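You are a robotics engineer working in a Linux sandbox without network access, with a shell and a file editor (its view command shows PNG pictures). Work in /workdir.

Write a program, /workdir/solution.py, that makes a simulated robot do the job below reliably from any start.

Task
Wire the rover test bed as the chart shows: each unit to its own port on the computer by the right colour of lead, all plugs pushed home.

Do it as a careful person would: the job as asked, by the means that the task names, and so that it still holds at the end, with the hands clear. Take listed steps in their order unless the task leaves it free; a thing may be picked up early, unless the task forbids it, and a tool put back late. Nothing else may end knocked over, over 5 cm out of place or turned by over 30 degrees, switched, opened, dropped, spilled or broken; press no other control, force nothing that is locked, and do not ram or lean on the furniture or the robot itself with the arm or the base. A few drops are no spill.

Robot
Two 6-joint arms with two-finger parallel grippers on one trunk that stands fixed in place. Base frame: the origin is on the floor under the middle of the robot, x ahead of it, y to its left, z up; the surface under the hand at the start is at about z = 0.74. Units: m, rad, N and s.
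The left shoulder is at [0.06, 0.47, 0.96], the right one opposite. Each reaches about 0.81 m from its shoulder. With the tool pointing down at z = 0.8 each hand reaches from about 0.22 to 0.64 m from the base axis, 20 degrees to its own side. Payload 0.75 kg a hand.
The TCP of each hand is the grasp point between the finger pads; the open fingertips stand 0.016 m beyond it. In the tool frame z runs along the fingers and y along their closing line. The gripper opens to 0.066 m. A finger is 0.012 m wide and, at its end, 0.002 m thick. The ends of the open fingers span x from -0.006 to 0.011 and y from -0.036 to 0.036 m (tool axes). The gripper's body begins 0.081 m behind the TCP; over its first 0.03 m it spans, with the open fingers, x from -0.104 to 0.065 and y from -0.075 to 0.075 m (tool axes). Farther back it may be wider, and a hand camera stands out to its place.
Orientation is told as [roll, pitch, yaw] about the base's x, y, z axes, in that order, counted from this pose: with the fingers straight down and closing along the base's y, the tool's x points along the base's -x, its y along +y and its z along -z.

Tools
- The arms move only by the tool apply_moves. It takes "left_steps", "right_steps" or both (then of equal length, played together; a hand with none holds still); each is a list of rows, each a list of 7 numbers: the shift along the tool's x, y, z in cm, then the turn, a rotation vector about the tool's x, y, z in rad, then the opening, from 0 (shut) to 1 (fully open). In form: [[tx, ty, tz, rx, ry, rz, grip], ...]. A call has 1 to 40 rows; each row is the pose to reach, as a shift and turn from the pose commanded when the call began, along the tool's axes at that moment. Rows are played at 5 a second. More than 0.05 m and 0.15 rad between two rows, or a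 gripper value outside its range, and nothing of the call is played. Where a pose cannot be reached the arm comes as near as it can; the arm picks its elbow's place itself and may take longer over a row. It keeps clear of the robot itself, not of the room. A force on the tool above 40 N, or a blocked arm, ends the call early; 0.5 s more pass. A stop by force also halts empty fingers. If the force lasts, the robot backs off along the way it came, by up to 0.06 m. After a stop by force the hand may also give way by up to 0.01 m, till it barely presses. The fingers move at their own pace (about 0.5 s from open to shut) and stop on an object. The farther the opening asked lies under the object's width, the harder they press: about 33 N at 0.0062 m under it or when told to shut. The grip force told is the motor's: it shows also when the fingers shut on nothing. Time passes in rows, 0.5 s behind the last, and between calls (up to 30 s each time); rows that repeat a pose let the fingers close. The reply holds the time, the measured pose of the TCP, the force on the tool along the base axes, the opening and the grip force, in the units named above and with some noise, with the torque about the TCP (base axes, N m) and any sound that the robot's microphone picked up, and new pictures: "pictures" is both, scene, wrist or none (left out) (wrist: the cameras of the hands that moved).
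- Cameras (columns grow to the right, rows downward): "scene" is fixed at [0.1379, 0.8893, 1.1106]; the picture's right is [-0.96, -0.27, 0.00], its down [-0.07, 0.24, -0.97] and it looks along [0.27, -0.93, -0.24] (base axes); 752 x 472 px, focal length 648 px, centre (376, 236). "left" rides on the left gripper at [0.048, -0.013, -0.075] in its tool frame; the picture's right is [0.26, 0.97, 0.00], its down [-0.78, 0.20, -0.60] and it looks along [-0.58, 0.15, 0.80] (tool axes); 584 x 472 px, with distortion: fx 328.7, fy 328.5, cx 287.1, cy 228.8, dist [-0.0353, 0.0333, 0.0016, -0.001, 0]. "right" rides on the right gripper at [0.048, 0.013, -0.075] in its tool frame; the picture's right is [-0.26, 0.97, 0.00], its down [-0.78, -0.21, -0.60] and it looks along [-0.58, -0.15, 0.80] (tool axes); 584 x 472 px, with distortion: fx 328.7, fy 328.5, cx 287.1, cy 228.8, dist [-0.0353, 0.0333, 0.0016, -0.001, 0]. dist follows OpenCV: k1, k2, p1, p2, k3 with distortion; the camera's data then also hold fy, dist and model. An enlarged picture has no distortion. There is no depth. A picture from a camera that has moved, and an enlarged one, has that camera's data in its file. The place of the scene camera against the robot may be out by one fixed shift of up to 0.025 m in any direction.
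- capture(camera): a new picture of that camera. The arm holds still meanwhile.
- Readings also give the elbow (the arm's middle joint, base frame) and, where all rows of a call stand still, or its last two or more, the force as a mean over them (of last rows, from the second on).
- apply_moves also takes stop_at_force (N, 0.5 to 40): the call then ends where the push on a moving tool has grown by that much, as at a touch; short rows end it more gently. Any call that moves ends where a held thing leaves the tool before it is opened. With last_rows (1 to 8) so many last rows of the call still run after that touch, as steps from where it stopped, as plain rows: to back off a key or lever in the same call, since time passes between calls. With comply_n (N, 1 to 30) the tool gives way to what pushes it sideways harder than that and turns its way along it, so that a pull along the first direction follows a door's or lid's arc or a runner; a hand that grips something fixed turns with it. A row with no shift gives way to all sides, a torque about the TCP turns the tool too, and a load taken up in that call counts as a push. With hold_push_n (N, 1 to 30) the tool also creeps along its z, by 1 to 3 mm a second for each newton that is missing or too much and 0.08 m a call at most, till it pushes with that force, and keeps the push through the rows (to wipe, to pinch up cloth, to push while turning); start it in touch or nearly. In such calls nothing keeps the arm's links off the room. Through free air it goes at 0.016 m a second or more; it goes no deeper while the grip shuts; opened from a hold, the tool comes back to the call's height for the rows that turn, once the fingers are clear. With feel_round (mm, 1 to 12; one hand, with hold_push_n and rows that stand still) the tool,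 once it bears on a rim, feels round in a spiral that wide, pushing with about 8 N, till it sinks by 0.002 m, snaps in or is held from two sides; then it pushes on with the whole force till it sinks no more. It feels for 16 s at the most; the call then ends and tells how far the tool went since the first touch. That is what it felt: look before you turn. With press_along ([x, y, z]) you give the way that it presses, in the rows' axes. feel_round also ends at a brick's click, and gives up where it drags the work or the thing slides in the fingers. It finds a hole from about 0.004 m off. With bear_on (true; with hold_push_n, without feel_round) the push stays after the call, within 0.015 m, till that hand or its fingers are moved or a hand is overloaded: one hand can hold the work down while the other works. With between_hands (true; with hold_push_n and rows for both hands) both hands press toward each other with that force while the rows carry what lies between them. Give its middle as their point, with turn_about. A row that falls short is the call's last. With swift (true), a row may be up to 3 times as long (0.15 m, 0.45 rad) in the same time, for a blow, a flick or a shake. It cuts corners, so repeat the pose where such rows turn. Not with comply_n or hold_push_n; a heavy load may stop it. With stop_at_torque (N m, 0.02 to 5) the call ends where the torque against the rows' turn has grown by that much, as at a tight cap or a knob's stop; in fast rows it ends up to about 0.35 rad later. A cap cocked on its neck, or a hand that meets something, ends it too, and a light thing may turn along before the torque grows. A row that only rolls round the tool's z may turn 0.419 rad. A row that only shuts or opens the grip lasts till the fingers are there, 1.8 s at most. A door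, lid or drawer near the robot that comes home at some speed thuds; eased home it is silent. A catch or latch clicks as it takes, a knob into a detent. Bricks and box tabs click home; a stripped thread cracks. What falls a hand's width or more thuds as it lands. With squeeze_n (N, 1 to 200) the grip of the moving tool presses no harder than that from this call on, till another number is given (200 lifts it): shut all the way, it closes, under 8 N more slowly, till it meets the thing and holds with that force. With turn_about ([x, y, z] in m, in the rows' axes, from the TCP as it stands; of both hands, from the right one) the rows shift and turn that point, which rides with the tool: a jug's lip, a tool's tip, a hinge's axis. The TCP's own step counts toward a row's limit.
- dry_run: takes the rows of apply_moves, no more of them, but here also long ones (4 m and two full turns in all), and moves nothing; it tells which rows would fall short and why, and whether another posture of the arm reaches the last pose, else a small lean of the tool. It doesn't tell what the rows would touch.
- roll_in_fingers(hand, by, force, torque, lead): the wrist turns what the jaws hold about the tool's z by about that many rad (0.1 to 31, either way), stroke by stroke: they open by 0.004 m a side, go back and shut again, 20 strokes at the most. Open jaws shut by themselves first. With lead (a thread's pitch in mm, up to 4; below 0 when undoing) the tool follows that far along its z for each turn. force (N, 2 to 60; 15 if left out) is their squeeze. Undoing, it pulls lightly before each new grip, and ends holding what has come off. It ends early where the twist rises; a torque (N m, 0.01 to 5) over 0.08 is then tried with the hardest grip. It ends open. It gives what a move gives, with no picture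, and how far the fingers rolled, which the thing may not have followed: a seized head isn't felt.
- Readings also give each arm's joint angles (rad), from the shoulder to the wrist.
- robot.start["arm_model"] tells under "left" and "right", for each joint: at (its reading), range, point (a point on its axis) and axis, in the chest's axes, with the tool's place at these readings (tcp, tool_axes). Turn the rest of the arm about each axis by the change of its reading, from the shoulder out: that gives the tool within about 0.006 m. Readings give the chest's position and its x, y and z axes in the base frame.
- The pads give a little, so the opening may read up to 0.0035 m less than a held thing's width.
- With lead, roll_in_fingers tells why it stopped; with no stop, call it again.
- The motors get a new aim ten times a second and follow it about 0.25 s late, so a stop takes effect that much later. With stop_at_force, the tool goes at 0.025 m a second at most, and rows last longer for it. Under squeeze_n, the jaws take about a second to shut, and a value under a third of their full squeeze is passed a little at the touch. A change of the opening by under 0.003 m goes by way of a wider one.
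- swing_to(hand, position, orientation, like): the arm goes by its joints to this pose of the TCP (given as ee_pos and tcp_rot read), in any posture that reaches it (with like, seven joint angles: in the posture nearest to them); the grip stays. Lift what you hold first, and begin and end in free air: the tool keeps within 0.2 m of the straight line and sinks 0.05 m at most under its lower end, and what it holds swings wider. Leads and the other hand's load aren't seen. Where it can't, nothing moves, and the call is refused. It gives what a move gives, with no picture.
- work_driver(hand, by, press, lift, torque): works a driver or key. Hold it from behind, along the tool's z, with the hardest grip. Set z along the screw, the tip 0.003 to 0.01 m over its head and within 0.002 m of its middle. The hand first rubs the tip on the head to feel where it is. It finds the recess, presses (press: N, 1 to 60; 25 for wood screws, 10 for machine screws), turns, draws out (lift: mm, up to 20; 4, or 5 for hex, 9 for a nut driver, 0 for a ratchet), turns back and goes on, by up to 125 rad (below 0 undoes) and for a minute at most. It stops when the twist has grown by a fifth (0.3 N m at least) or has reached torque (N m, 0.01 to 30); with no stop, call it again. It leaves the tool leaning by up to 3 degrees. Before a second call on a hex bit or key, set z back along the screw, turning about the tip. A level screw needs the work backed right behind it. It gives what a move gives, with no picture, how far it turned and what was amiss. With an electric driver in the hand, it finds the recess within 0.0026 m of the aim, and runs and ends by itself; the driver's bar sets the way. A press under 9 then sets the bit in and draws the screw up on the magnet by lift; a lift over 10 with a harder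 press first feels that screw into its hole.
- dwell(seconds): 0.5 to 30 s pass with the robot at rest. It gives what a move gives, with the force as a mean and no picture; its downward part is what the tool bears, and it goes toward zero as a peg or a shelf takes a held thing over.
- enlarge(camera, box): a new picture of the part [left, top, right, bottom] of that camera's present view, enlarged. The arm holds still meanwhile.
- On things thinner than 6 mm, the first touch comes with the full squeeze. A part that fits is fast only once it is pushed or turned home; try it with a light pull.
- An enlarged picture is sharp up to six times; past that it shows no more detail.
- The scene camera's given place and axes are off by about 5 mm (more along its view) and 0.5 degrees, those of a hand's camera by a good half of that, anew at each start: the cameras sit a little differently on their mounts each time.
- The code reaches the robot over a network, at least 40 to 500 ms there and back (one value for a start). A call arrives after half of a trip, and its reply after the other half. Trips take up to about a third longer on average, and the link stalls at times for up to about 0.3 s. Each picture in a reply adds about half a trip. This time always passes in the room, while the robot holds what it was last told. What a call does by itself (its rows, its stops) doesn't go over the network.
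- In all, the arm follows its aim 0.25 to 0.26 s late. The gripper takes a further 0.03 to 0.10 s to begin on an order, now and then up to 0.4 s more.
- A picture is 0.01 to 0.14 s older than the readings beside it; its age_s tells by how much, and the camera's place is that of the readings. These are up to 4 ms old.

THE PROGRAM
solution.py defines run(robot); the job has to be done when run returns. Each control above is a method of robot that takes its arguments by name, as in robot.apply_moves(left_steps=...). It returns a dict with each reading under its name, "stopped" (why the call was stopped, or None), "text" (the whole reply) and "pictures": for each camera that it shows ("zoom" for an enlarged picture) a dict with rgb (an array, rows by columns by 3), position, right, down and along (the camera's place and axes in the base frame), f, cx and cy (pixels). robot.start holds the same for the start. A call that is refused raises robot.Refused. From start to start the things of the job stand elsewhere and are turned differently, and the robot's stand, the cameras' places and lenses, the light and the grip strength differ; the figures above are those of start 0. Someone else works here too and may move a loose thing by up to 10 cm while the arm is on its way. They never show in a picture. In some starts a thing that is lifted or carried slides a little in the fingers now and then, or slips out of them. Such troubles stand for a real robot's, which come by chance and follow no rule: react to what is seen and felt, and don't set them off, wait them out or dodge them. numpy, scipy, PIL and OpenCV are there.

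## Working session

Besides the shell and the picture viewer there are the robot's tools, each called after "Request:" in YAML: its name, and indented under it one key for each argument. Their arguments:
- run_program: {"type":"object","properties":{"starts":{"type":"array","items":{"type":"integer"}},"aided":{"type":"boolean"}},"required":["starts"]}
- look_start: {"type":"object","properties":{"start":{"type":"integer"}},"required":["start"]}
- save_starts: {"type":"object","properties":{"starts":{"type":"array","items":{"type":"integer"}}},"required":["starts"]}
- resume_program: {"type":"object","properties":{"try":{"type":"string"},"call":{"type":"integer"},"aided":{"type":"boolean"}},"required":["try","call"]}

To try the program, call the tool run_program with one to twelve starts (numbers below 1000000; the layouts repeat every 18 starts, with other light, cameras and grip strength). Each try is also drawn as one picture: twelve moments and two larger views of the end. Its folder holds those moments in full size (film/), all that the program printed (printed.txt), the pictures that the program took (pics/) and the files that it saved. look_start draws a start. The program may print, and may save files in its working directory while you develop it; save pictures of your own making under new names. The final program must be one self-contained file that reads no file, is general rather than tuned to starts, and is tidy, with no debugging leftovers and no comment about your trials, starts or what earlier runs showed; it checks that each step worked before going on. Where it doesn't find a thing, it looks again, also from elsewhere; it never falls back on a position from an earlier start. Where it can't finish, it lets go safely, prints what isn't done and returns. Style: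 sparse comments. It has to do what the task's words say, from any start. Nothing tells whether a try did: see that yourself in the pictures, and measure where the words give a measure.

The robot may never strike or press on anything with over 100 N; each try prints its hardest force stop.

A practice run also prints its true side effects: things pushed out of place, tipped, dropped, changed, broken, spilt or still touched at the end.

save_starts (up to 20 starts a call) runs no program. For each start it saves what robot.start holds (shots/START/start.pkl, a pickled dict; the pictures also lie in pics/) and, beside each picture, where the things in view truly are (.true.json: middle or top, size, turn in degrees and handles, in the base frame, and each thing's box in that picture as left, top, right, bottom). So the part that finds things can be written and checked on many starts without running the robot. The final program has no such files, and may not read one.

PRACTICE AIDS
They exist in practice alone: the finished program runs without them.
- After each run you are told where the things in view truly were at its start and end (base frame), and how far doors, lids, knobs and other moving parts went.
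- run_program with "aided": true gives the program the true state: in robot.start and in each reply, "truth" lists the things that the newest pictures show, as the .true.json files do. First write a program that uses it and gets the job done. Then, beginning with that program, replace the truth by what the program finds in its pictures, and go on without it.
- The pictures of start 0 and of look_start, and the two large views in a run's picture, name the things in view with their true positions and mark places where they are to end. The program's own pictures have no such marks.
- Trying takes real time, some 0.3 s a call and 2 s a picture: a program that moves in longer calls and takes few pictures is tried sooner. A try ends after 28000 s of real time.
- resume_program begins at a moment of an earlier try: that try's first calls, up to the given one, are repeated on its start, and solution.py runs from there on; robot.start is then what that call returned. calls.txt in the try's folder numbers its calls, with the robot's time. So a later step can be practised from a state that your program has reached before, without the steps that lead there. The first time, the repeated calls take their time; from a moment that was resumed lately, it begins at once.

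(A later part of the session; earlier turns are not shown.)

View /workdir/view/m.png

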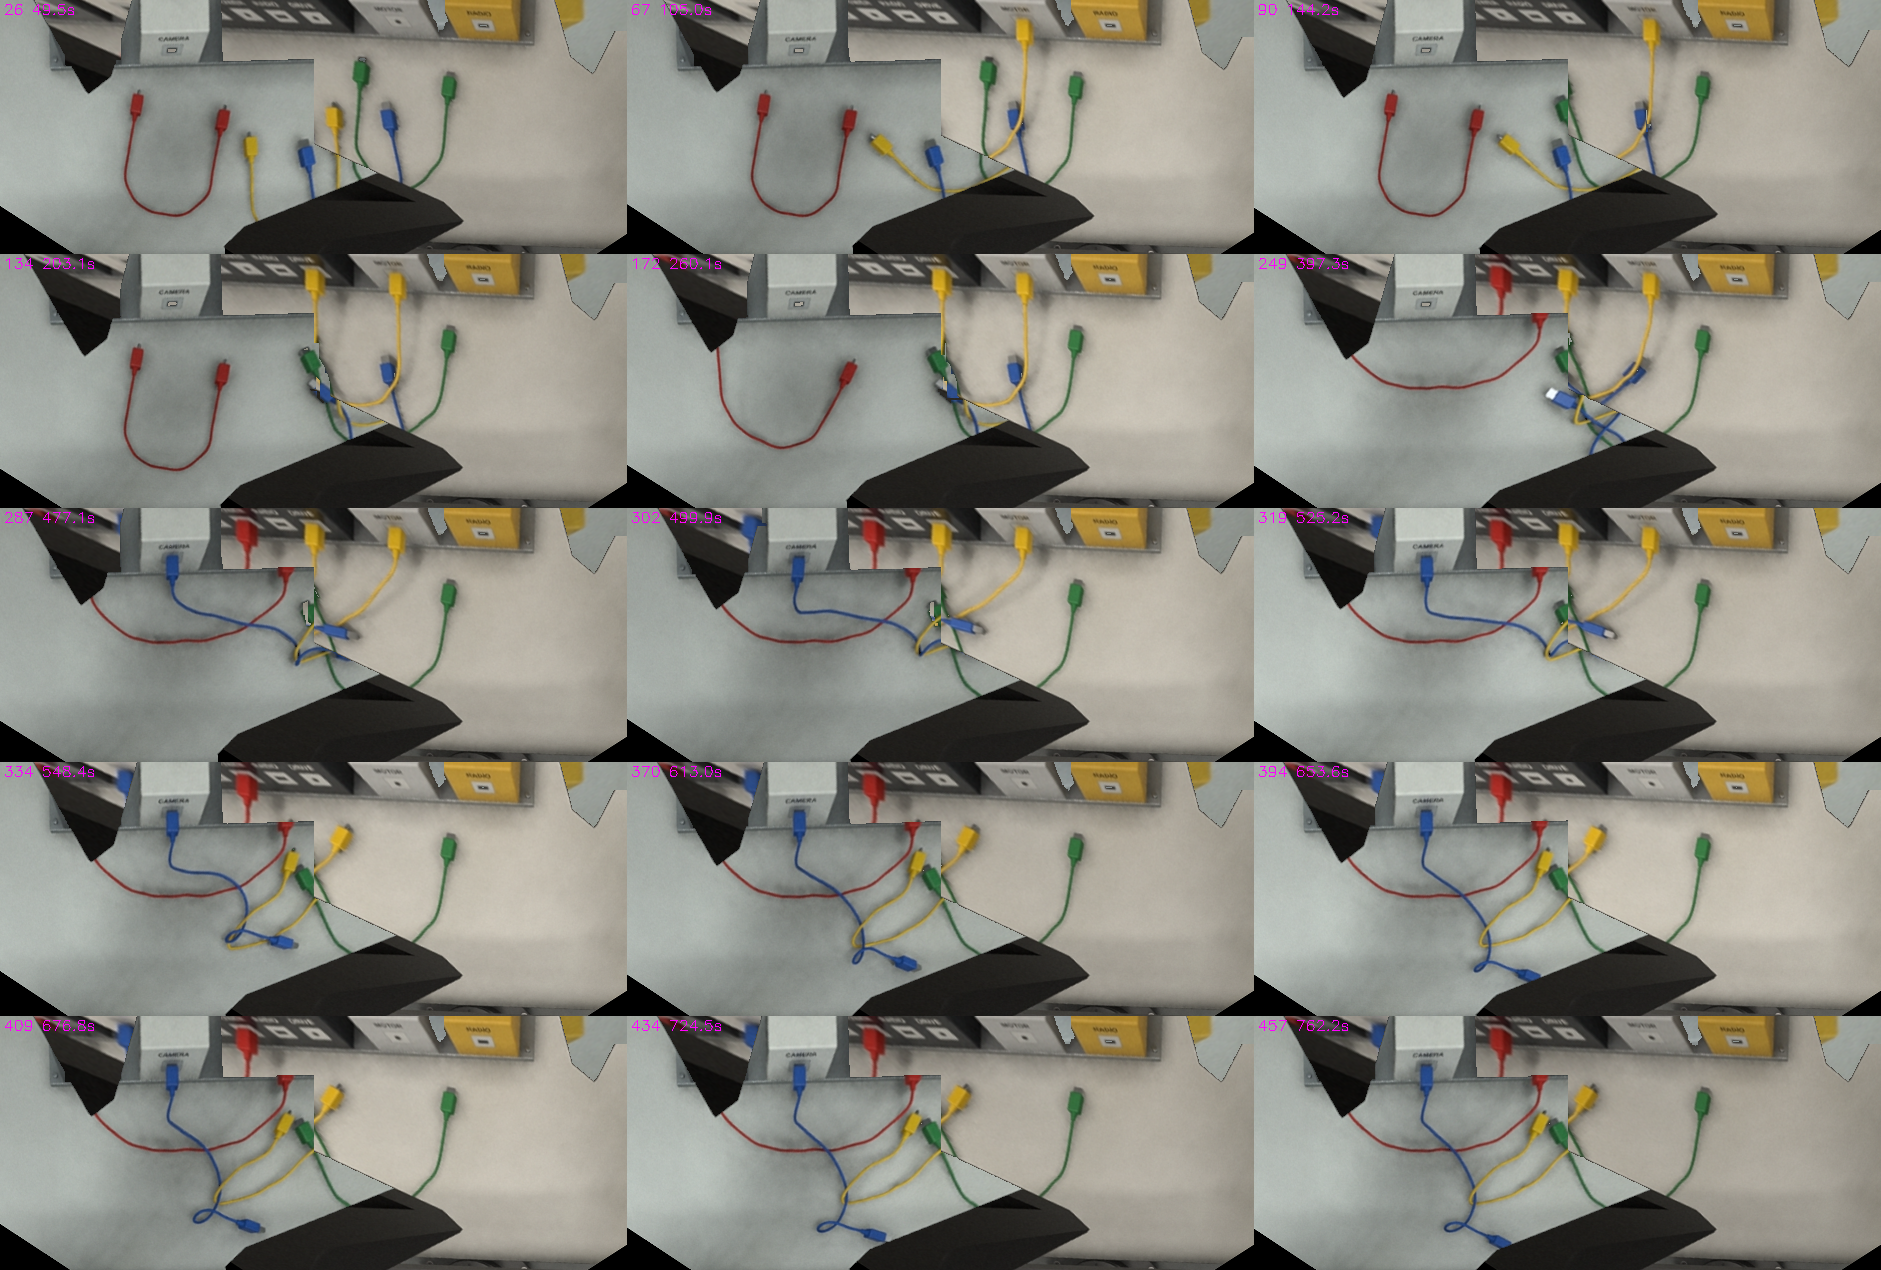

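```bash
cd /workdir/dev; wc -l *.py | tail -40; cat b.sh; cat c_job.py
```

```text
    68 c_loc.py
   171 c_plug.py
   193 c_view.py
    13 ed.py
     9 ins.py
    22 kin.py
    31 lib0.py
     9 lst.py
    17 m.py
    26 mkset.py
    13 mont.py
  1646 old018.py
  1759 old020.py
  1844 old030.py
   423 old_job1.py
   633 old_job2.py
    26 ov.py
    14 p.py
    13 pu.py
     7 strip.py
    26 t1.py
    20 t10.py
    21 t11.py
    18 t12.py
    39 t13.py
    17 t14.py
    25 t2.py
    27 t3.py
    14 t4.py
    18 t5.py
    14 t6.py
     8 t7.py
    44 t8.py
    32 t9.py
    32 x1.py
    28 x2.py
    76 x3.py
    25 x4.py
    10 x5.py
  9465 total
cd /workdir/dev; cat c_geo.py c_view.py c_dbg.py c_bed.py c_hand.py c_arm.py c_loc.py c_plug.py c_lead.py "$@" > ../solution.py
Move = namedtuple("Move", "cost arm lean twist plug socket spot way", defaults=[np.inf] + [None] * 7)
LEANS = np.arange(24, 46, 3) * DEG
RELAY_LEANS = np.arange(-18, 46, 6) * DEG
TWISTS = np.array([0, 20, -20, 30, -30]) * DEG
FLAT_GRIP = 14.5  # a narrower grip holds a plug that is on its side
DETOUR = 8.0  # the cost of having to lay a plug down once more
HOOK_COST = 10.0
HOME_FORCE = 13  # N; a plug snaps in a little before it is home
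MAX_STEPS, MAX_FAILURES, MAX_PUSHES = 60, 10, 4


class Wiring:
    def __init__(self, robot):
        self.arms = [Arm(robot, "left"), Arm(robot, "right")]
        self.troubles = Trouble, robot.Refused, ValueError, cv2.error
        self.loose = {colour: [] for colour in CHART}
        self.cables = {colour: np.zeros((0, 3)) for colour in CHART}
        self.plugged, self.in_work, self.least_score, self.tipping = [], None, PLUG_SCORE, 1
        self.failures, self.failures_in_place, self.pushes = (dict.fromkeys(SOCKETS, 0) for _ in range(3))
        self.relays, self.draws = ({socket: [] for socket in SOCKETS} for _ in range(2))

    # Looking

    def stand(self, arm, place=(240, 310, 1090), yaw=-50, lean=-10):
        """Takes an empty hand to a pose of the base frame, given as for the left side."""
        target = inverse(arm.bed) @ hand_pose(np.multiply(place, (1, arm.sign, 1)), yaw * arm.sign * DEG, lean * DEG)
        if np.abs(target - arm.tool).max() > 15 or arm.opening < FULL_OPENING:
            arm.opening = FULL_OPENING
            arm.travel(target, pace=40)

    def stand_back(self):
        for arm in self.arms:
            self.stand(arm)

    def prepare(self):
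        """Measures each hand's camera and finds the bed with it."""
        for arm in sorted(self.arms, key=lambda arm: -arm.sign * arm.tool[1, 3]):
            self.stand(arm, (310, 360, 1020), 0, 0)
        for arm in [arm for arm in self.arms if not arm.obstacles]:
            for spot in (((380, 480, 870), 20, 0), ((300, 420, 930), 0, -25), ((300, 200, 930), -20, -25),
                         ((340, 520, 870), 40, -15)):
                self.stand(arm, *spot)
                if calibrate_camera(arm):
                    break
            for x, y, z in ((370, 100, 900), (360, 30, 920), (370, 200, 900), (320, 100, 980), (320, 250, 980)):
                self.stand(arm, (x, max(0, y + arm.sign * self.arms[0].bed[1, 3]), z), -10, 10)
                if first_sight(arm):
                    break
            else:
                raise Trouble("the test bed was not found")
            self.note_obstacles(arm)
            for y, yaw, lean in ((100, -10, 40), (240, 10, 15)):
                target = hand_pose((-70, y * arm.sign, 75), yaw * arm.sign * DEG, lean * DEG)
                if arm.strain(target) < np.inf:
                    arm.travel(target)
                    self.look(arm)
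            self.stand(arm)

    def note_obstacles(self, *arms):
        plugs = [tuple(apply(seat(socket), [(-55, -9, -9), (0, 9, 7)])) for socket in self.plugged]
        for arm in arms:
            arm.obstacles = [PLATE] + CASES + FITTINGS + SURROUNDINGS + plugs

    def seated(self):
        return [(socket.colour, seat(socket)) for socket in self.plugged]

    def free_sockets(self, colour):
        return [socket for socket in CHART[colour] if socket not in self.plugged]

    def wired(self):
        return [colour for colour in CHART if not self.free_sockets(colour)]

    def look(self, arm):
        view = arm.look()
        sight_bed(arm, view, self.seated())
        return view

    def hide_seated(self, view, camera):
        for colour, plug in self.seated():
            hide_plug(view, view.free, inverse(camera) @ plug, colour, 3)

    def note_plugs(self, sights):
        """Brings the loose plugs and their cables up to date with some pictures and their cameras."""
        def shown(points):
            rows = [view.shows(apply(inverse(camera), points)) for view, camera in sights]
            return np.array(rows, bool).reshape(len(sights), len(points))

        for view, camera in sights:
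            self.hide_seated(view, camera)
        for colour in CHART:
            found = [(score - np.linalg.norm((camera - plug)[:3, 3]) / 1500, plug) for view, camera in sights
                     for score, plug in find_plugs(view, camera, colour, self.least_score)]
            earlier = [plug for plug in self.loose[colour] if colour_share(plug, colour, sights) > 0.85
                       or not shown(apply(plug, corners((-45, -14, 0), (5, 14, 7)))).all(1).any()]
            plugs = []
            for plug in [plug for _, plug in sorted(found, key=lambda item: -item[0])] + earlier:
                if all(apart(plug, other) > 22 for other in plugs):
                    plugs.append(plug)
            self.loose[colour] = plugs[:len(self.free_sockets(colour))]
            cable = [self.cables[colour][~shown(self.cables[colour]).any(0)]]
            self.cables[colour] = np.vstack(cable + [cable_points(view, camera, colour) for view, camera in sights])
            if len(plugs) != len(self.loose[colour]): trace("EXTRA", colour, *[f"{s:.2f}{brief(p)}" for s, p in found], *map(brief, earlier)) #D

    def missing(self, colour):
        return len(self.free_sockets(colour)) - len(self.loose[colour])

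    def look_closer(self, plug):
        around = apply(plug, corners((-50, -20, 0), (15, 20, 7)))
        arms = [arm for arm in self.arms if arm.shows(around, arm.tool)]
        self.note_plugs([(arm.look(apply(plug, MIDDLE), 4), arm.camera) for arm in arms])

    def survey(self):
        self.stand_back()
        sights = [(self.look(arm), arm.camera) for arm in self.arms]
        for socket in [socket for socket in self.plugged if colour_share(seat(socket), socket.colour, sights) < 0.6]:
            self.check(socket)
            self.stand_back()
        before = dict(self.loose)
        self.note_plugs(sights)
        doubtful = [plug for colour in CHART for plug in self.loose[colour]
                    if self.crowding(plug, colour) > 2 or plug[0, 0] < 0]
        for plug in doubtful + [plug for colour in CHART if self.missing(colour) for plug in before[colour]]:
            self.look_closer(plug)
        trace("survey", max(arm.reply["time"] for arm in self.arms), *[f"{c[0]}({p[0,3]:.0f},{p[1,3]:.0f},{heading(p)/DEG:.0f})" for c in CHART for p in self.loose[c]], [c for c in CHART if self.missing(c)])

    def search(self):
        """Looks from other places till no plug is missing; tells whether one was."""
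        needed = any(self.missing(colour) for colour in CHART)
        spots = (((330, 380, 1020), 10, 0), ((330, 110, 1000), -25, 0), ((260, 150, 1020), -20, -22),
                 ((280, 430, 1020), 15, -22), ((420, 470, 1000), 25, 0), ((380, 230, 920), 0, 0))
        for spot, arm in itertools.product(spots, self.arms):
            if any(self.missing(colour) for colour in CHART):
                trace("search", arm.side, spot)
                self.stand(arm, *spot)
                self.note_plugs([(self.look(arm), arm.camera)])
                self.stand(arm)
        return needed

    def sight_held(self, arm, colour):
        """Measures how the plug sits in the fingers and where the bed is."""
        if arm.width < 10:
            raise Trouble("the plug has slipped out")
        view = arm.look(apply(arm.tool @ arm.held, (0, 0, 2)), 1.7)
        ahead = unit(arm.held[:3, 0] * (1, 0, 1))
        expected = inverse(arm.mount) @ pose(arm.held[:3, 3] * (1, 0, 1), np.c_[ahead, EY, np.cross(ahead, EY)])
        fit = fit_held(view, expected, colour)
        if fit is None: trace("  NOHELD", view=view, data=dict(colour=colour, expected=expected)) #D
        if fit is None:
            raise Trouble("the plug does not sit well in the fingers")
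        trace("  held", fit.count, fit.share, apply(inverse(arm.mount @ fit.pose), PINCH), rotvec(inverse(expected) @ fit.pose) / DEG, fit.rating, view=view, fits=[fit], data=dict(colour=colour, expected=expected))
        arm.held = arm.mount @ fit.pose
        sight_bed(arm, view, self.seated() + [(colour, arm.tool @ arm.held)])

    # Planning

    def grip_cost(self, arm, plug, lean, twist=0.0):
        held, opening = squared(plug, twist), opening_for(twist)
        tool = gripping(held, lean)
        cost = arm.strain(tool, opening)
        if cost == np.inf or np.inf in (arm.strain(backed_off(tool)), arm.strain(gripping(lifted(held), lean))):
            return np.inf
        points = apply(tool, hand_points(opening))
        for other in itertools.chain(*self.loose.values()):
            if 10 < apart(plug, other) < 130:
                cost += max(0, 4 - box_distance(apply(inverse(other), points), (-36, -8.5, -7), (8, 8.5, 7)).min())
        return 0.6 * cost

    def best_grip(self, arm, plug, lean):
        """The cost of taking a plug, and the twist of the fingers that goes with it."""
        best = np.inf, 0.0
        for twist in TWISTS:
            if 14 * twist ** 2 < best[0]:
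                best = min(best, (14 * twist ** 2 + self.grip_cost(arm, plug, lean, twist), twist))
        return best

    def socket_grips(self, socket):
        """The cost, arm and lean of each way to reach a socket, the best first."""
        grips = []
        for arm, lean in itertools.product(self.arms, LEANS):
            cost = max(arm.strain(gripping(seat(socket, x), lean)) for x in (-45, 0))
            if cost < np.inf and arm.joints_for(gripping(seat(socket, 10), lean), np.zeros(6)) is not None:
                grips.append((cost + ((lean - 32 * DEG) / 0.3) ** 2, arm, lean))
        return sorted(grips, key=lambda grip: grip[0])

    def direct_move(self, plug, socket, grips):
        best = Move()
        for cost, arm, lean in grips:
            if cost < best.cost - 0.1:
                extra, twist = self.best_grip(arm, plug, lean)
                best = Move(cost + extra, arm, lean, twist, plug, socket) if cost + extra < best.cost else best
        return best

    def other_end(self, plug, colour):
        ends = [seat(socket) for socket in CHART[colour] if socket in self.plugged]
        ends += [other for other in self.loose[colour] if apart(plug, other) > 20]
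        return ends[0] if ends else None

    def anchors(self, colour):
        return [apply(seat(socket), REAR) for socket in CHART[colour] if socket in self.plugged]

    def crowding(self, plug, colour):
        """A cost for other leads that lie close to a plug."""
        cables = np.vstack([self.cables[other] for other in CHART if other != colour])
        gap = box_distance(apply(inverse(plug), cables), (-30, -8, -20), (0, 8, 20)).min(initial=99)
        return np.clip(25 - gap, 0, 25) / 10

    def relay_spots(self, plug, socket, spread):
        """Places to lay a plug down, each with a cost, the best first."""
        colour, spots = socket.colour, []
        other, loops = self.other_end(plug, colour), self.wired() + [self.in_work.colour]
        for middle in np.array(list(itertools.product((-75, -100, -130, -165, -200), range(-330, 331, 30), [7]))):
            spot = lying(middle, 0 if other is None else resting_yaw(middle, other, socket))
            cost = (apart(spot, plug) + apart(spot, seat(socket))) / 200 + heading(spot) ** 2
            cost += self.crowding(spot, colour) + cover_cost(spot, colour, loops)
            cost += sum(4 * (apart(spot, tried) < 45) for tried in self.relays[socket])
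            if other is not None:
                cost += max(0, apart(spot, other) - spread) / 15 + max(0, 80 - apart(spot, other)) / 10
            spots.append((cost, spot))
        return sorted(spots, key=lambda item: item[0])[:60]

    def relay_move(self, plug, socket, grips, spread=290):
        """Lays the plug down where it can be taken better, within about spread of the lead's other end."""
        picks = [(cost + abs(lean - 0.3), arm, lean, twist) for arm, lean in itertools.product(self.arms, RELAY_LEANS)
                 for cost, twist in [self.best_grip(arm, plug, lean)] if cost < np.inf]
        picks.sort(key=lambda pick: pick[0])
        best, detour = Move(), DETOUR if len(self.loose[socket.colour]) == 2 else 2 * DETOUR
        for cost, spot in self.relay_spots(plug, socket, spread):
            onward = None
            for pick, arm, lean, twist in picks:
                if cost + pick + (onward or 0) > best.cost - 0.3:
                    break
                laying, turn = self.best_grip(arm, spot, lean)
                if laying < np.inf and onward is None:
                    onward = max(self.direct_move(squared(spot, yaw), socket, grips).cost for yaw in (-0.2, 0.2))
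                    onward = min(onward, detour + abs(apply(arm.bed, spot[:3, 3])[1]) / 20)
                total = cost + pick + laying / 2 + (onward or 0)
                if total < best.cost:
                    best = Move(total, arm, lean, twist, plug, socket, squared(spot, turn))
        return best

    def easing_move(self, plug, socket):
        """Brings the other end of a spread lead nearer, so that the cable turns this plug less; None if it cannot."""
        other, onward = self.other_end(plug, socket.colour), mate(socket)
        if len(self.loose[socket.colour]) < 2 or apart(plug, other) < 200 or len(self.relays[onward]) > 1:
            return None
        move = self.relay_move(other, onward, self.socket_grips(onward), 160)
        return move if move.arm else None

    def cable_move(self, plug, socket, grips):
        """Draws the plug along the table by its cable, to where it can be taken."""
        colour, wired, options = socket.colour, self.wired(), []
        anchors = self.anchors(colour)
        for length, hold in zip(range(20, 999, 20), along_cable(self.cables[colour], plug)[1::2]):
            holding = cover_cost(hold, colour, wired) + 3 * self.crowding(hold, colour) + length / 100
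            holding += sum(6 * (apart(hold, tried) < 30) for tried in self.draws[socket])
            for turn, pull in itertools.product(np.arange(-80, 81, 40) * DEG, (50, 90, 130, 170)):
                point = apply(turned(hold, turn * EZ), MIDDLE - pull * EX)
                left = towed(plug, point, 0.9 * length)
                cost = holding + pull / 100 + cover_cost(left, colour, wired) + self.crowding(left, colour)
< truncated lines 302-539 >
...   start, end = (gripping(squared(T, move.twist), move.lean, MIDDLE - 3 * EZ) for T in (move.plug, move.spot))
        arm.travel(backed_off(start))
        self.look(arm)
        arm.set_opening(0)
        self.shut_on(arm, start, 18, 0)
        arm.go(end, pace=8, touching=True)
        trace("  hooked", apply(arm.tool, PINCH), arm.force, view=arm.look())
        self.let_go(arm)

    def pick(self, move, view):
        arm = move.arm
        covered = self.part_leads(move, view)
        if not covered:
            arm.opening = max(44, opening_for(move.twist) + 4)
            arm.go(backed_off(gripping(squared(move.plug, move.twist), move.lean), 28), pace=12)
        self.grasp(move, 12 if covered else 14)
        if covered and self.caught_lead(arm, move.socket.colour):
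            arm.held = None
            raise Trouble("another lead lies between the fingers")
        plug = arm.tool @ arm.held
        arm.go(plug @ pose((-5, 0, 8)) @ inverse(arm.held), lifted(squared(plug)) @ inverse(arm.held), pace=15)
        if arm.width < 11.5:
            raise Trouble("the plug has slipped out")
        if arm.width < FLAT_GRIP and move.spot is None:
            raise Trouble("the plug lay on its side")

    def let_go(self, arm):
        arm.held = None
        arm.set_opening(max(arm.opening, PICK_OPENING))
        if arm.tool[2, 3] < 100:
            ways = backed_off(arm.tool), pose((-20, 0, 45)) @ arm.tool, pose(30 * EZ) @ arm.tool
            arm.go(next((T for T in ways if arm.strain(T) < np.inf), ways[-1]), pace=12, touching=True)

    def lay(self, arm, spot):
        """Lays the held plug down; one that is on its side is tipped over, to either side by turns."""
        if arm.tool[2, 3] > 40:
            arm.travel(pose((CARRY_Z - 7) * EZ) @ spot @ inverse(arm.held), pace=20)
        end = pose(1.5 * EZ) @ spot @ inverse(arm.held)
        if arm.width < FLAT_GRIP:
            self.tipping *= -1
            ends = [pose(10 * EZ) @ turned(spot, self.tipping * roll * DEG * EX) @ inverse(arm.held)
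                    for roll in (55, 45, -55, -45, 35, -35, 0)]
            end = next((T for T in ends if arm.strain(pose(-2 * EZ) @ T) < np.inf), ends[-1])
            trace("  tipping", self.tipping, [i for i, T in enumerate(ends) if T is end])
            arm.travel(pose(20 * EZ) @ end, pace=15)
        arm.go(pose(10 * EZ) @ end, pace=15)
        arm.go(end, pace=5, touching=True)
        self.let_go(arm)

    def tow(self, move):
        """Carries the plug past its socket where that draws the lead's other end to a better place."""
        arm, colour = move.arm, move.socket.colour
        other, onward = self.loose[colour][0], mate(move.socket)
        grips = self.socket_grips(onward)

        def target(y):
            return pose((-46, y, CARRY_Z)) @ inverse(arm.held)

        def cost(y):
            left = towed(other, (-85, y, 0), TOW_LENGTH)
            hindrance = cover_cost(left, colour, self.wired()) + self.crowding(left, colour) / 2
            reach = min(5, self.direct_move(left, onward, grips).cost / 2)
            return hindrance + reach + abs(y - move.socket.y) / 100 + arm.strain(target(y)) / 10

        y = min(move.socket.y + np.sign(move.socket.y - other[1, 3]) * np.arange(0, 176, 25), key=cost)
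        trace("  tow", y, brief(towed(other, (-85, y, 0), TOW_LENGTH)), cost(y))
        if y != move.socket.y:
            arm.travel(target(y), pace=20)

    def push(self, arm, socket, aside=(0, 0, 0), forces=(0.3, 1.5, 4, 7, 10, 13, 16, 19, 19)):
        """Pushes the plug on, harder step by step, till it snaps home or proves to stand on the rim."""
        length = TIPS[socket.colour][0]
        arm.heard, depth = "", max(-length - 1, (arm.tool @ arm.held)[0, 3])
        for force in forces:
            target = pose(aside) @ seat(socket, depth + 2.5) @ inverse(arm.held)
            try:
                arm.press(target, apply(arm.held, length * EX), force)
            except Trouble as trouble:
                print(f"A push ended early: {trouble}.")
                break
            before, depth = depth, (arm.tool @ arm.held)[0, 3]
            trace("  push", force, offset(inverse(seat(socket)) @ arm.tool @ arm.held) / U, arm.force, arm.heard)
            LOG.append((arm.side, arm.q, arm.aim_q, arm.friction.copy(), arm.force, arm.reply[arm.side + "_wrist_torque"], arm.chain.forward(arm.q)[1])) #D
            on_rim = force > 5 and depth < min(before + 0.7, -(length + 2.5) / 2)
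            if "snap" in arm.heard and force >= HOME_FORCE or on_rim or np.linalg.norm(arm.force) > 31:
                break
        arm.follow([arm.q], touching=True)
        return "snap" in arm.heard

    def plug_in(self, arm, socket):
        colour, length, rim = socket.colour, TIPS[socket.colour][0], 0.0

        def before(gap, aside=(0, 0, 0)):
            return pose(aside) @ seat(socket, rim - length - gap) @ inverse(arm.held)

        last = len(self.free_sockets(colour)) == 1
        arm.travel(before(38, (CARRY_Z - SOCKET_Z) * EZ), 20, (35 if last else 0, 25, 0, 60, 120))
        for aside in np.array([(0, 0, 0), (0, 0, 0), (0, 0, 1.2), (0, 0, -1.2), (0, 1.2, 0), (0, -1.2, 0)]):
            arm.go(before(22))
            self.sight_held(arm, colour)
            pinch = apply(inverse(arm.held), PINCH)
            if not -27 < pinch[0] < -8 or arm.joints_for(seat(socket, 5) @ inverse(arm.held), arm.q) is None:
                raise Trouble(f"the {colour} plug has slid in the fingers")
            arm.go(before(6, aside), pace=5)
            self.sight_held(arm, colour)
            was = offset(inverse(seat(socket)) @ arm.tool @ arm.held @ pose(length * EX)) / U #D
            arm.settle(before(2.5, aside), apply(arm.held, length * EX), (1.5, 0.55, 0.55), 6)
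            trace("  settled", was, apply(inverse(seat(socket)) @ arm.tool @ arm.held, length * EX), arm.q)
            if self.push(arm, socket, aside):
                break
            trace("  NOSNAP")
            rim = np.clip((arm.tool @ arm.held)[0, 3] + length - 1, -5, rim / 2)
            arm.go(pose(-5 * EX) @ arm.tool, before(5), pace=3, touching=True)
        else:
            raise Trouble(f"the {colour} plug did not go into {socket.label}")
        self.plugged.append(socket)
        self.let_go(arm)
        self.note_obstacles(*self.arms)

    def viewer(self, socket, most_slant):
        """An arm whose camera shows the socket well, moved there if need be."""
        around = apply(seat(socket), corners((-40, -16, -12), (0, 16, 12)))

        def slant(arm, tool):
            return abs(unit((tool @ arm.mount - seat(socket))[:3, 3])[1]) if arm.shows(around, tool) else np.inf

        arm = min(self.arms, key=lambda arm: slant(arm, arm.tool))
        if slant(arm, arm.tool) > most_slant:
            if most_slant == 0.7: return None #D
            arm, other = sorted(self.arms, key=lambda arm: -arm.sign * (arm.bed @ seat(socket))[1, 3])
            self.stand(other)
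            tools = [seat(socket) @ pose(turn=-arm.sign * yaw * DEG * EZ) @ hand_pose((-x, 0, 200), 0, 0)
                     for yaw in (15, 30, 0, 45) for x in (130, 90)]
            arm.travel(min(tools, key=lambda tool: arm.strain(tool) + slant(arm, tool)))
            self.look(arm)
        return arm

    def inspect(self, socket):
        """How far the plug stands out of its socket: None where it is not in it, infinite where that is not seen."""
        for slant in (0.65, 0):
            arm = self.viewer(socket, slant)
            zoom = np.linalg.norm((arm.camera - seat(socket))[:3, 3]) / 100
            view = arm.look(apply(seat(socket), (-10, 0, 0)), zoom)
            bed = sight_bed(arm, view, self.seated())
            if bed is None:
                continue
            if colour_share(seat(socket), socket.colour, [(view, inverse(bed.pose))]) < 0.3:
                trace("  EMPTY", socket.colour, socket.y)
                return None
            image, free = view.cutout(socket.colour), view.only(socket.colour).free
            fit = max((fit_plug(view, image, free, bed.pose @ seat(socket, x), weights(3, 0.1, 0.02, 0.04, 0.05, 0.05))
                       for x in (0, -4, -8)), key=lambda fit: fit.count)
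            trace("  inspect", socket.label, arm.side, fit.count, fit.share, offset(inverse(bed.pose @ seat(socket)) @ fit.pose) / U, socket.y, view=view, fits=[fit, bed], data=dict(colour=socket.colour, camera=inverse(bed.pose), plug=seat(socket)))
            if fit.share > 0.6 and fit.count > 20:
                return -(inverse(bed.pose) @ fit.pose)[0, 3]
        return np.inf

    def check(self, socket):
        """Tells whether the plug can be left as it is; one that stands out is pushed in again."""
        gap = self.inspect(socket)
        if gap is not None and gap < 1.2 + 0.3 * self.pushes[socket]:
            return True
        print(f"The {socket.colour} plug is not home in {socket.label} on the {socket.unit}.")
        self.pushes[socket] = 0 if gap is None else self.pushes[socket] + 1
        if self.pushes[socket] > MAX_PUSHES:
            return True
        self.plugged.remove(socket)
        self.note_obstacles(*self.arms)
        if gap is not None:
            try:
                self.push_again(socket, min(gap, 6))
            finally:
                self.plugged.append(socket)
                self.note_obstacles(*self.arms)
        return False

    def check_all(self):
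        return all(self.check(socket) for socket in sorted(self.plugged, key=lambda socket: abs(socket.y)))

    def push_again(self, socket, gap):
        self.stand_back()
        move = self.direct_move(seat(socket, -gap), socket, self.socket_grips(socket))
        arm = move.arm
        if arm is None:
            raise Trouble(f"{socket.label} on the {socket.unit} is out of reach")
        arm.opening = PICK_OPENING + 4
        for distance in (55, 22):
            arm.travel(backed_off(gripping(move.plug, move.lean), distance), pace=distance / 2)
            self.look(arm)
        self.grasp(move._replace(twist=0.0), 12)
        arm.held = inverse(arm.tool) @ seat(socket, (arm.tool @ arm.held)[0, 3])
        self.push(arm, socket, forces=(0, 4, 7, 10, HOME_FORCE) + (16,) * (gap > 4 or self.pushes[socket] > 1))
        self.let_go(arm)

    def carry_out(self, move):
        colour = move.socket.colour
        if move.way:
            self.draws[move.socket].append(move.plug)
            self.failures_in_place[move.socket] = 0
            return move.way(move)
        move, view = self.approach(move)
        self.pick(move, view)
        self.failures_in_place[move.socket] = 0
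        self.loose[colour] = [plug for plug in self.loose[colour] if plug is not move.plug]
        if move.spot is not None:
            self.relays[move.socket].append(move.spot)
            self.loose[colour].append(move.spot)
            return self.lay(move.arm, move.spot)
        if self.loose[colour]:
            self.tow(move)
        return self.plug_in(move.arm, move.socket)

    def put_down(self, arm):
        plug = arm.tool @ arm.held
        spots = [lying((min(plug[0, 3] - 14, x), plug[1, 3] + y * arm.sign, 7), heading(plug))
                 for y in (0, 40, 80, -40, 120, -80) for x in (-95, -70, -120)]
        spots.sort(key=lambda spot: cover_cost(spot, self.in_work.colour, self.wired()))
        askew = inverse(gripping(pose(10 * EZ), 0.5))  # for a plug that cannot be brought level
        for held, spot in itertools.product((arm.held, askew), spots):
            if arm.strain(pose(3 * EZ) @ spot @ inverse(held)) < np.inf:
                arm.held = held
                return self.lay(arm, spot)
        raise Trouble("there is no place to put the plug down")

    def recover(self, arm):
        """Frees a hand that is down at the work, laying down what it holds if it can."""
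        for attempt in range(4):
            try:
                arm.follow([arm.q], touching=True)
                if attempt < 2 and arm.held is not None and arm.width > 10:
                    return self.put_down(arm)
                return self.let_go(arm)
            except self.troubles as trouble:
                print(f"While letting go: {trouble}.")

    def step(self):
        """Does the next thing that is needed; tells whether there may be more to do."""
        if not all(arm.obstacles for arm in self.arms):
            self.prepare()
        self.survey()
        if 0 < len(self.plugged) < 8 and self.viewer(self.plugged[-1], 0.7): self.inspect(self.plugged[-1]) #D
        if len(self.plugged) == len(SOCKETS):
            return not self.check_all()
        move = self.choose()
        if (move is None or self.missing(move.socket.colour) or not self.plugged) and self.search():
            move = self.choose()
        for socket in [socket for socket in SOCKETS if socket not in self.plugged]:
            if move is None and self.least_score < PLUG_SCORE and len(self.draws[socket]) < 5:
                move = self.hook_move(socket, Move())
                move = move if move.arm else None
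                trace("BLIND HOOK", socket.colour, move and (move.cost, brief(move.plug), brief(move.spot)))
        if move is None:
            self.least_score -= 0.1
            return self.least_score > 0.3 or not self.check_all()
        try:
            self.carry_out(move)
        except self.troubles:
            self.failures[move.socket] += 1
            self.failures_in_place[move.socket] += 1
            raise
        return True

    def attempt(self, action):
        """Gives what the action gives; after a trouble it frees the hands and gives True."""
        try:
            return action()
        except self.troubles as trouble:
            print(f"A step did not work: {trouble}.")
            trace("TROUBLE", trouble)
            if not isinstance(trouble, Trouble): import traceback; trace(traceback.format_exc()) #D
        for arm in self.arms:
            if arm.tool[2, 3] < 200:
                self.recover(arm)
        return True

    def wire(self):
        for action, tries in ((self.step, MAX_STEPS), (self.stand_back, 4)):
            for _ in range(tries):
                if action == self.step and (sum(self.failures.values()) > 12 or _ > 30): break #D
                if not self.attempt(action):
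                    break
        undone = [socket for socket in SOCKETS if socket not in self.plugged or self.pushes[socket] > MAX_PUSHES]
        for socket in undone:
            print(f"Not done: the {socket.colour} plug is not home in {socket.label} on the {socket.unit}.")
        if not undone:
            print("All eight plugs are home.")


def run(robot):
    import time; t0 = time.time() #D
    job = Wiring(robot)
    try:
        job.wire()
    finally:
        pickle.dump(LOG, open("log.pkl", "wb")) #D
        print(len(job.plugged), "plugged", round(time.time() - t0), "s real", round(time.process_time()), "cpu") #D
```

```bash
cd /workdir/dev; sed -n 212,400p c_job.py
```

```text
            spot = lying(middle, 0 if other is None else resting_yaw(middle, other, socket))
            cost = (apart(spot, plug) + apart(spot, seat(socket))) / 200 + heading(spot) ** 2
            cost += self.crowding(spot, colour) + cover_cost(spot, colour, loops)
            cost += sum(4 * (apart(spot, tried) < 45) for tried in self.relays[socket])
            if other is not None:
                cost += max(0, apart(spot, other) - spread) / 15 + max(0, 80 - apart(spot, other)) / 10
            spots.append((cost, spot))
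        return sorted(spots, key=lambda item: item[0])[:60]

    def relay_move(self, plug, socket, grips, spread=290):
        """Lays the plug down where it can be taken better, within about spread of the lead's other end."""
        picks = [(cost + abs(lean - 0.3), arm, lean, twist) for arm, lean in itertools.product(self.arms, RELAY_LEANS)
                 for cost, twist in [self.best_grip(arm, plug, lean)] if cost < np.inf]
        picks.sort(key=lambda pick: pick[0])
        best, detour = Move(), DETOUR if len(self.loose[socket.colour]) == 2 else 2 * DETOUR
        for cost, spot in self.relay_spots(plug, socket, spread):
            onward = None
            for pick, arm, lean, twist in picks:
                if cost + pick + (onward or 0) > best.cost - 0.3:
                    break
                laying, turn = self.best_grip(arm, spot, lean)
                if laying < np.inf and onward is None:
                    onward = max(self.direct_move(squared(spot, yaw), socket, grips).cost for yaw in (-0.2, 0.2))
                    onward = min(onward, detour + abs(apply(arm.bed, spot[:3, 3])[1]) / 20)
                total = cost + pick + laying / 2 + (onward or 0)
                if total < best.cost:
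                    best = Move(total, arm, lean, twist, plug, socket, squared(spot, turn))
        return best

    def easing_move(self, plug, socket):
        """Brings the other end of a spread lead nearer, so that the cable turns this plug less; None if it cannot."""
        other, onward = self.other_end(plug, socket.colour), mate(socket)
        if len(self.loose[socket.colour]) < 2 or apart(plug, other) < 200 or len(self.relays[onward]) > 1:
            return None
        move = self.relay_move(other, onward, self.socket_grips(onward), 160)
        return move if move.arm else None

    def cable_move(self, plug, socket, grips):
        """Draws the plug along the table by its cable, to where it can be taken."""
        colour, wired, options = socket.colour, self.wired(), []
        anchors = self.anchors(colour)
        for length, hold in zip(range(20, 999, 20), along_cable(self.cables[colour], plug)[1::2]):
            holding = cover_cost(hold, colour, wired) + 3 * self.crowding(hold, colour) + length / 100
            holding += sum(6 * (apart(hold, tried) < 30) for tried in self.draws[socket])
            for turn, pull in itertools.product(np.arange(-80, 81, 40) * DEG, (50, 90, 130, 170)):
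                point = apply(turned(hold, turn * EZ), MIDDLE - pull * EX)
                left = towed(plug, point, 0.9 * length)
                cost = holding + pull / 100 + cover_cost(left, colour, wired) + self.crowding(left, colour)
                cost += cover_cost(lying(point, 0), colour, wired) + 20 * (apart(left, plug) < 30)
                if all(np.linalg.norm(point - anchor) < 0.85 * (LEAD_LENGTH - length) for anchor in anchors):
                    options.append((cost, hold, lying(point, heading(hold) + turn / 3), left))
        best = Move()
        for cost, hold, end, left in sorted(options, key=lambda option: option[0])[:80]:
            move = self.stroke(Move(cost, plug=hold, socket=socket, spot=end, way=self.draw), best)
            if move is not best:
                move = move._replace(cost=move.cost + min(5, self.direct_move(left, socket, grips).cost / 2))
                best = min(best, move, key=lambda move: move.cost)
        return self.hook_move(socket, best) if best.cost > HOOK_COST else best

    def hook_move(self, socket, best):
        """Pulls at the bend of a lead, so that a plug comes out from wherever it lies, unless best is better."""
        colour, cable, options = socket.colour, self.cables[socket.colour], []
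        leads = KDTree(np.vstack(list(self.cables.values())))
        starts = np.mgrid[-250:-60:15, -420:421:15, 4:5].reshape(3, -1).T
        for start, yaw in itertools.product(starts[depth_in_bend(starts, cable) > 12], np.arange(-60, 61, 20) * DEG):
            stroke = [lying(start, yaw) @ pose(-pull * EX) for pull in range(0, 201, 25)]
            points = np.array([apply(T, MIDDLE) for T in stroke])
            costs = np.maximum.accumulate([6 * cover_cost(T, colour, self.wired()) + self.crowding(T, colour)
                                           for T in stroke])
            costs += np.abs(depth_in_bend(points, cable) + 120) / 15 + max(0, 28 - leads.query(start)[0]) / 2
            costs += HOOK_COST + yaw ** 2 + sum(3 * (apart(stroke[0], tried) < 30) for tried in self.draws[socket])
            for anchor in self.anchors(colour):
                taut = np.linalg.norm(points - anchor, axis=1) > 0.75 * LEAD_LENGTH
                costs += np.where(taut, np.inf, np.abs(points - anchor)[:, 1] / 50)
            options += [Move(cost, plug=stroke[0], socket=socket, spot=end, way=self.hook)
                        for cost, end in zip(costs[3:], stroke[3:])]
        for move in sorted(options, key=lambda move: move.cost)[:150]:
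            best = self.stroke(move, best)
        return best

    def stroke(self, move, best):
        """Completes a move along the table with the best way to hold a hand, unless best is better."""
        for arm, lean, twist in itertools.product(self.arms, (0.2, 0, -0.2), (0, np.pi)):
            cost = move.cost
            for T in (move.spot, move.plug):
                cost += self.grip_cost(arm, squared(T, twist), lean) if cost < best.cost - 0.3 else np.inf
            if cost < best.cost:
                best = move._replace(cost=cost, arm=arm, lean=lean, twist=twist)
        return best

    def taken_in_place(self, colour):
        """The loose plugs of a lead but for a far one, which its other end will draw along."""
        plugs = sorted(self.loose[colour], key=lambda plug: -plug[1, 3] * side_of(colour))
        return plugs[:1] + [plug for plug in plugs[1:] if plug[1, 3] * side_of(colour) > 0]

    def hindrance(self, first, later):
        """A cost for wiring one lead before another."""
        cost = sum(cover_cost(plug, later, [first]) + 3 * any(beneath(plug, socket) for socket in CHART[first])
                   for plug in self.taken_in_place(later))
        if is_wide(first):  # a wide arc sweeps its half of the table
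            cost += sum(2.5 * (plug[1, 3] * side_of(first) > 0) for plug in self.loose[later])
        elif not is_wide(later):  # a towed lead sweeps along what lies in its bend
            tow = max((abs(plug[1, 3] - socket.y) for plug in self.loose[first] for socket in CHART[first]), default=0)
            swept = depth_in_bend([apply(plug, MIDDLE) for plug in self.loose[later]], self.cables[first]) > 10
            cost += swept.sum() * np.clip((tow - TOW_LENGTH) / 20, 0, 3)
        return cost

    def lead_costs(self):
        """For each lead, how much the leads will hinder each other at best if it is wired next."""
        colours = [colour for colour in CHART if self.free_sockets(colour)]
        cover = {pair: self.hindrance(*pair) for pair in itertools.permutations(colours, 2)}
        costs = dict.fromkeys(colours, np.inf)
        for order in itertools.permutations(colours):
            cost = sum(cover[pair] for pair in itertools.combinations(order, 2))
            costs[order[0]] = min(costs[order[0]], cost + 12 * len(self.free_sockets(order[0])))
        return costs

    def order_cost(self, plug, socket):
        """A cost for earlier failures and for what this move would do to the lead's other end."""
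        other = self.other_end(plug, socket.colour)
        cost = 2 * self.failures[socket] - 3 * (socket == self.in_work) + 8 * trapped(plug, socket.colour, self.wired())
        if other is None or len(self.loose[socket.colour]) == 1:
            return cost + 30 * (other is None)
        side = np.sign((plug - other)[:3, 3] @ np.cross(EZ, plug[:3, 0] + other[:3, 0] + 0.7 * EX))
        crossed = (side > 0) != (socket == CHART[socket.colour][0])
        passing = np.clip(80 - side * (socket.y - other[1, 3]), 0, 100) / 20
        left = towed(other, (-85, socket.y, 0), TOW_LENGTH)
        return cost + 16 * crossed + passing + apart(left, other) / 200 + 4 * beneath(left, socket)

    def in_the_way(self, plug, own, socket):
        """Whether a plug meant for its own socket has to be laid aside before another socket is wired."""
        if len(self.relays[own]) > 2 or not any(plug is other for other in self.taken_in_place(own.colour)):
            return False
        return beneath(plug, socket) or trapped(plug, own.colour, [socket.colour])

    def plan(self, plug, socket, aside=False):
        grips, move = self.socket_grips(socket), Move()
        stuck = trapped(plug, socket.colour, self.wired()) and len(self.draws[socket]) < 4
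        if stuck or self.failures_in_place[socket] >= 2:
            move = self.cable_move(plug, socket, grips)
        if not move.arm and not aside:
            move = self.direct_move(plug, socket, grips)
        if grips and not move.way and move.cost > grips[0][0] + 6 + 3 * len(self.relays[socket]):
            move = min(move, self.relay_move(plug, socket, grips), key=lambda move: move.cost)
            if move.cost > DETOUR and not aside:
                move = self.easing_move(plug, socket) or move
        if not move.arm:
            move = self.cable_move(plug, socket, grips)
        if move.arm: trace("plan", socket.colour, socket.y, move.arm.side, move.cost, "lean", round(move.lean / DEG), "twist", round(move.twist / DEG), brief(move.plug), None if move.spot is None else brief(move.spot), "CABLE " + move.way.__name__ if move.way else "", "ASIDE" if aside else "") #D
        else: trace("NOPLAN", socket.colour, socket.y) #D
        return move

    def choose(self):
        lead_costs = self.lead_costs()
        pairs = [(plug, socket) for colour in CHART for socket in self.free_sockets(colour)
                 for plug in self.loose[colour] if self.failures[socket] < MAX_FAILURES]
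        pairs.sort(key=lambda pair: lead_costs[pair[1].colour] + self.order_cost(*pair))
        trace("order", {c: round(float(v), 1) for c, v in lead_costs.items()}, *[f"{s.colour[0]}{p[1,3]:.0f}>{s.y}:{self.order_cost(p, s):.1f}" for p, s in pairs[:4]])
        for plug, socket in pairs:
            self.in_work = socket
            asides = (self.plan(*pair, aside=True) for pair in pairs
                      if pair[0] is not plug and self.in_the_way(*pair, socket))
            move = next((move for move in asides if move.arm), None) or self.plan(plug, socket)
            if move.arm:
                return move
        return None

    # Handling

    def approach(self, move):
        """Brings a hand over the plug; gives the move anew for where the plug lies now, and the picture."""
        colour = move.socket.colour
        for leeway in (0.3, 0.45, 0.6):
            arm = move.arm
            arm.travel(backed_off(gripping(squared(move.plug, move.twist), move.lean), 50 / np.cos(move.lean)))
            view = self.look(arm)
            self.hide_seated(view, arm.camera)
            found = [plug for _, plug in find_plugs(view, arm.camera, colour) if apart(plug, move.plug) < 60]
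            plug = min(found, key=lambda plug: apart(plug, move.plug), default=None)
            if plug is None: trace("  NOTFOUND", view=view, data=dict(colour=colour, camera=arm.camera, plug=move.plug)) #D
            plug = refit_plug(view, arm.camera, move.plug, colour) if plug is None else plug
            if plug is None:
                raise Trouble(f"the {colour} plug is not where it was seen")
            trace("  hover", offset(inverse(move.plug) @ plug) / U)
            self.loose[colour] = [plug if other is move.plug else other for other in self.loose[colour]]
            still = apart(plug, move.plug) < 20 and abs(wrap(heading(plug) - heading(move.plug))) < leeway
            if not still or self.grip_cost(arm, plug, move.lean, move.twist) == np.inf:
                move = self.plan(plug, move.socket, move.spot is not None)
            else:
```

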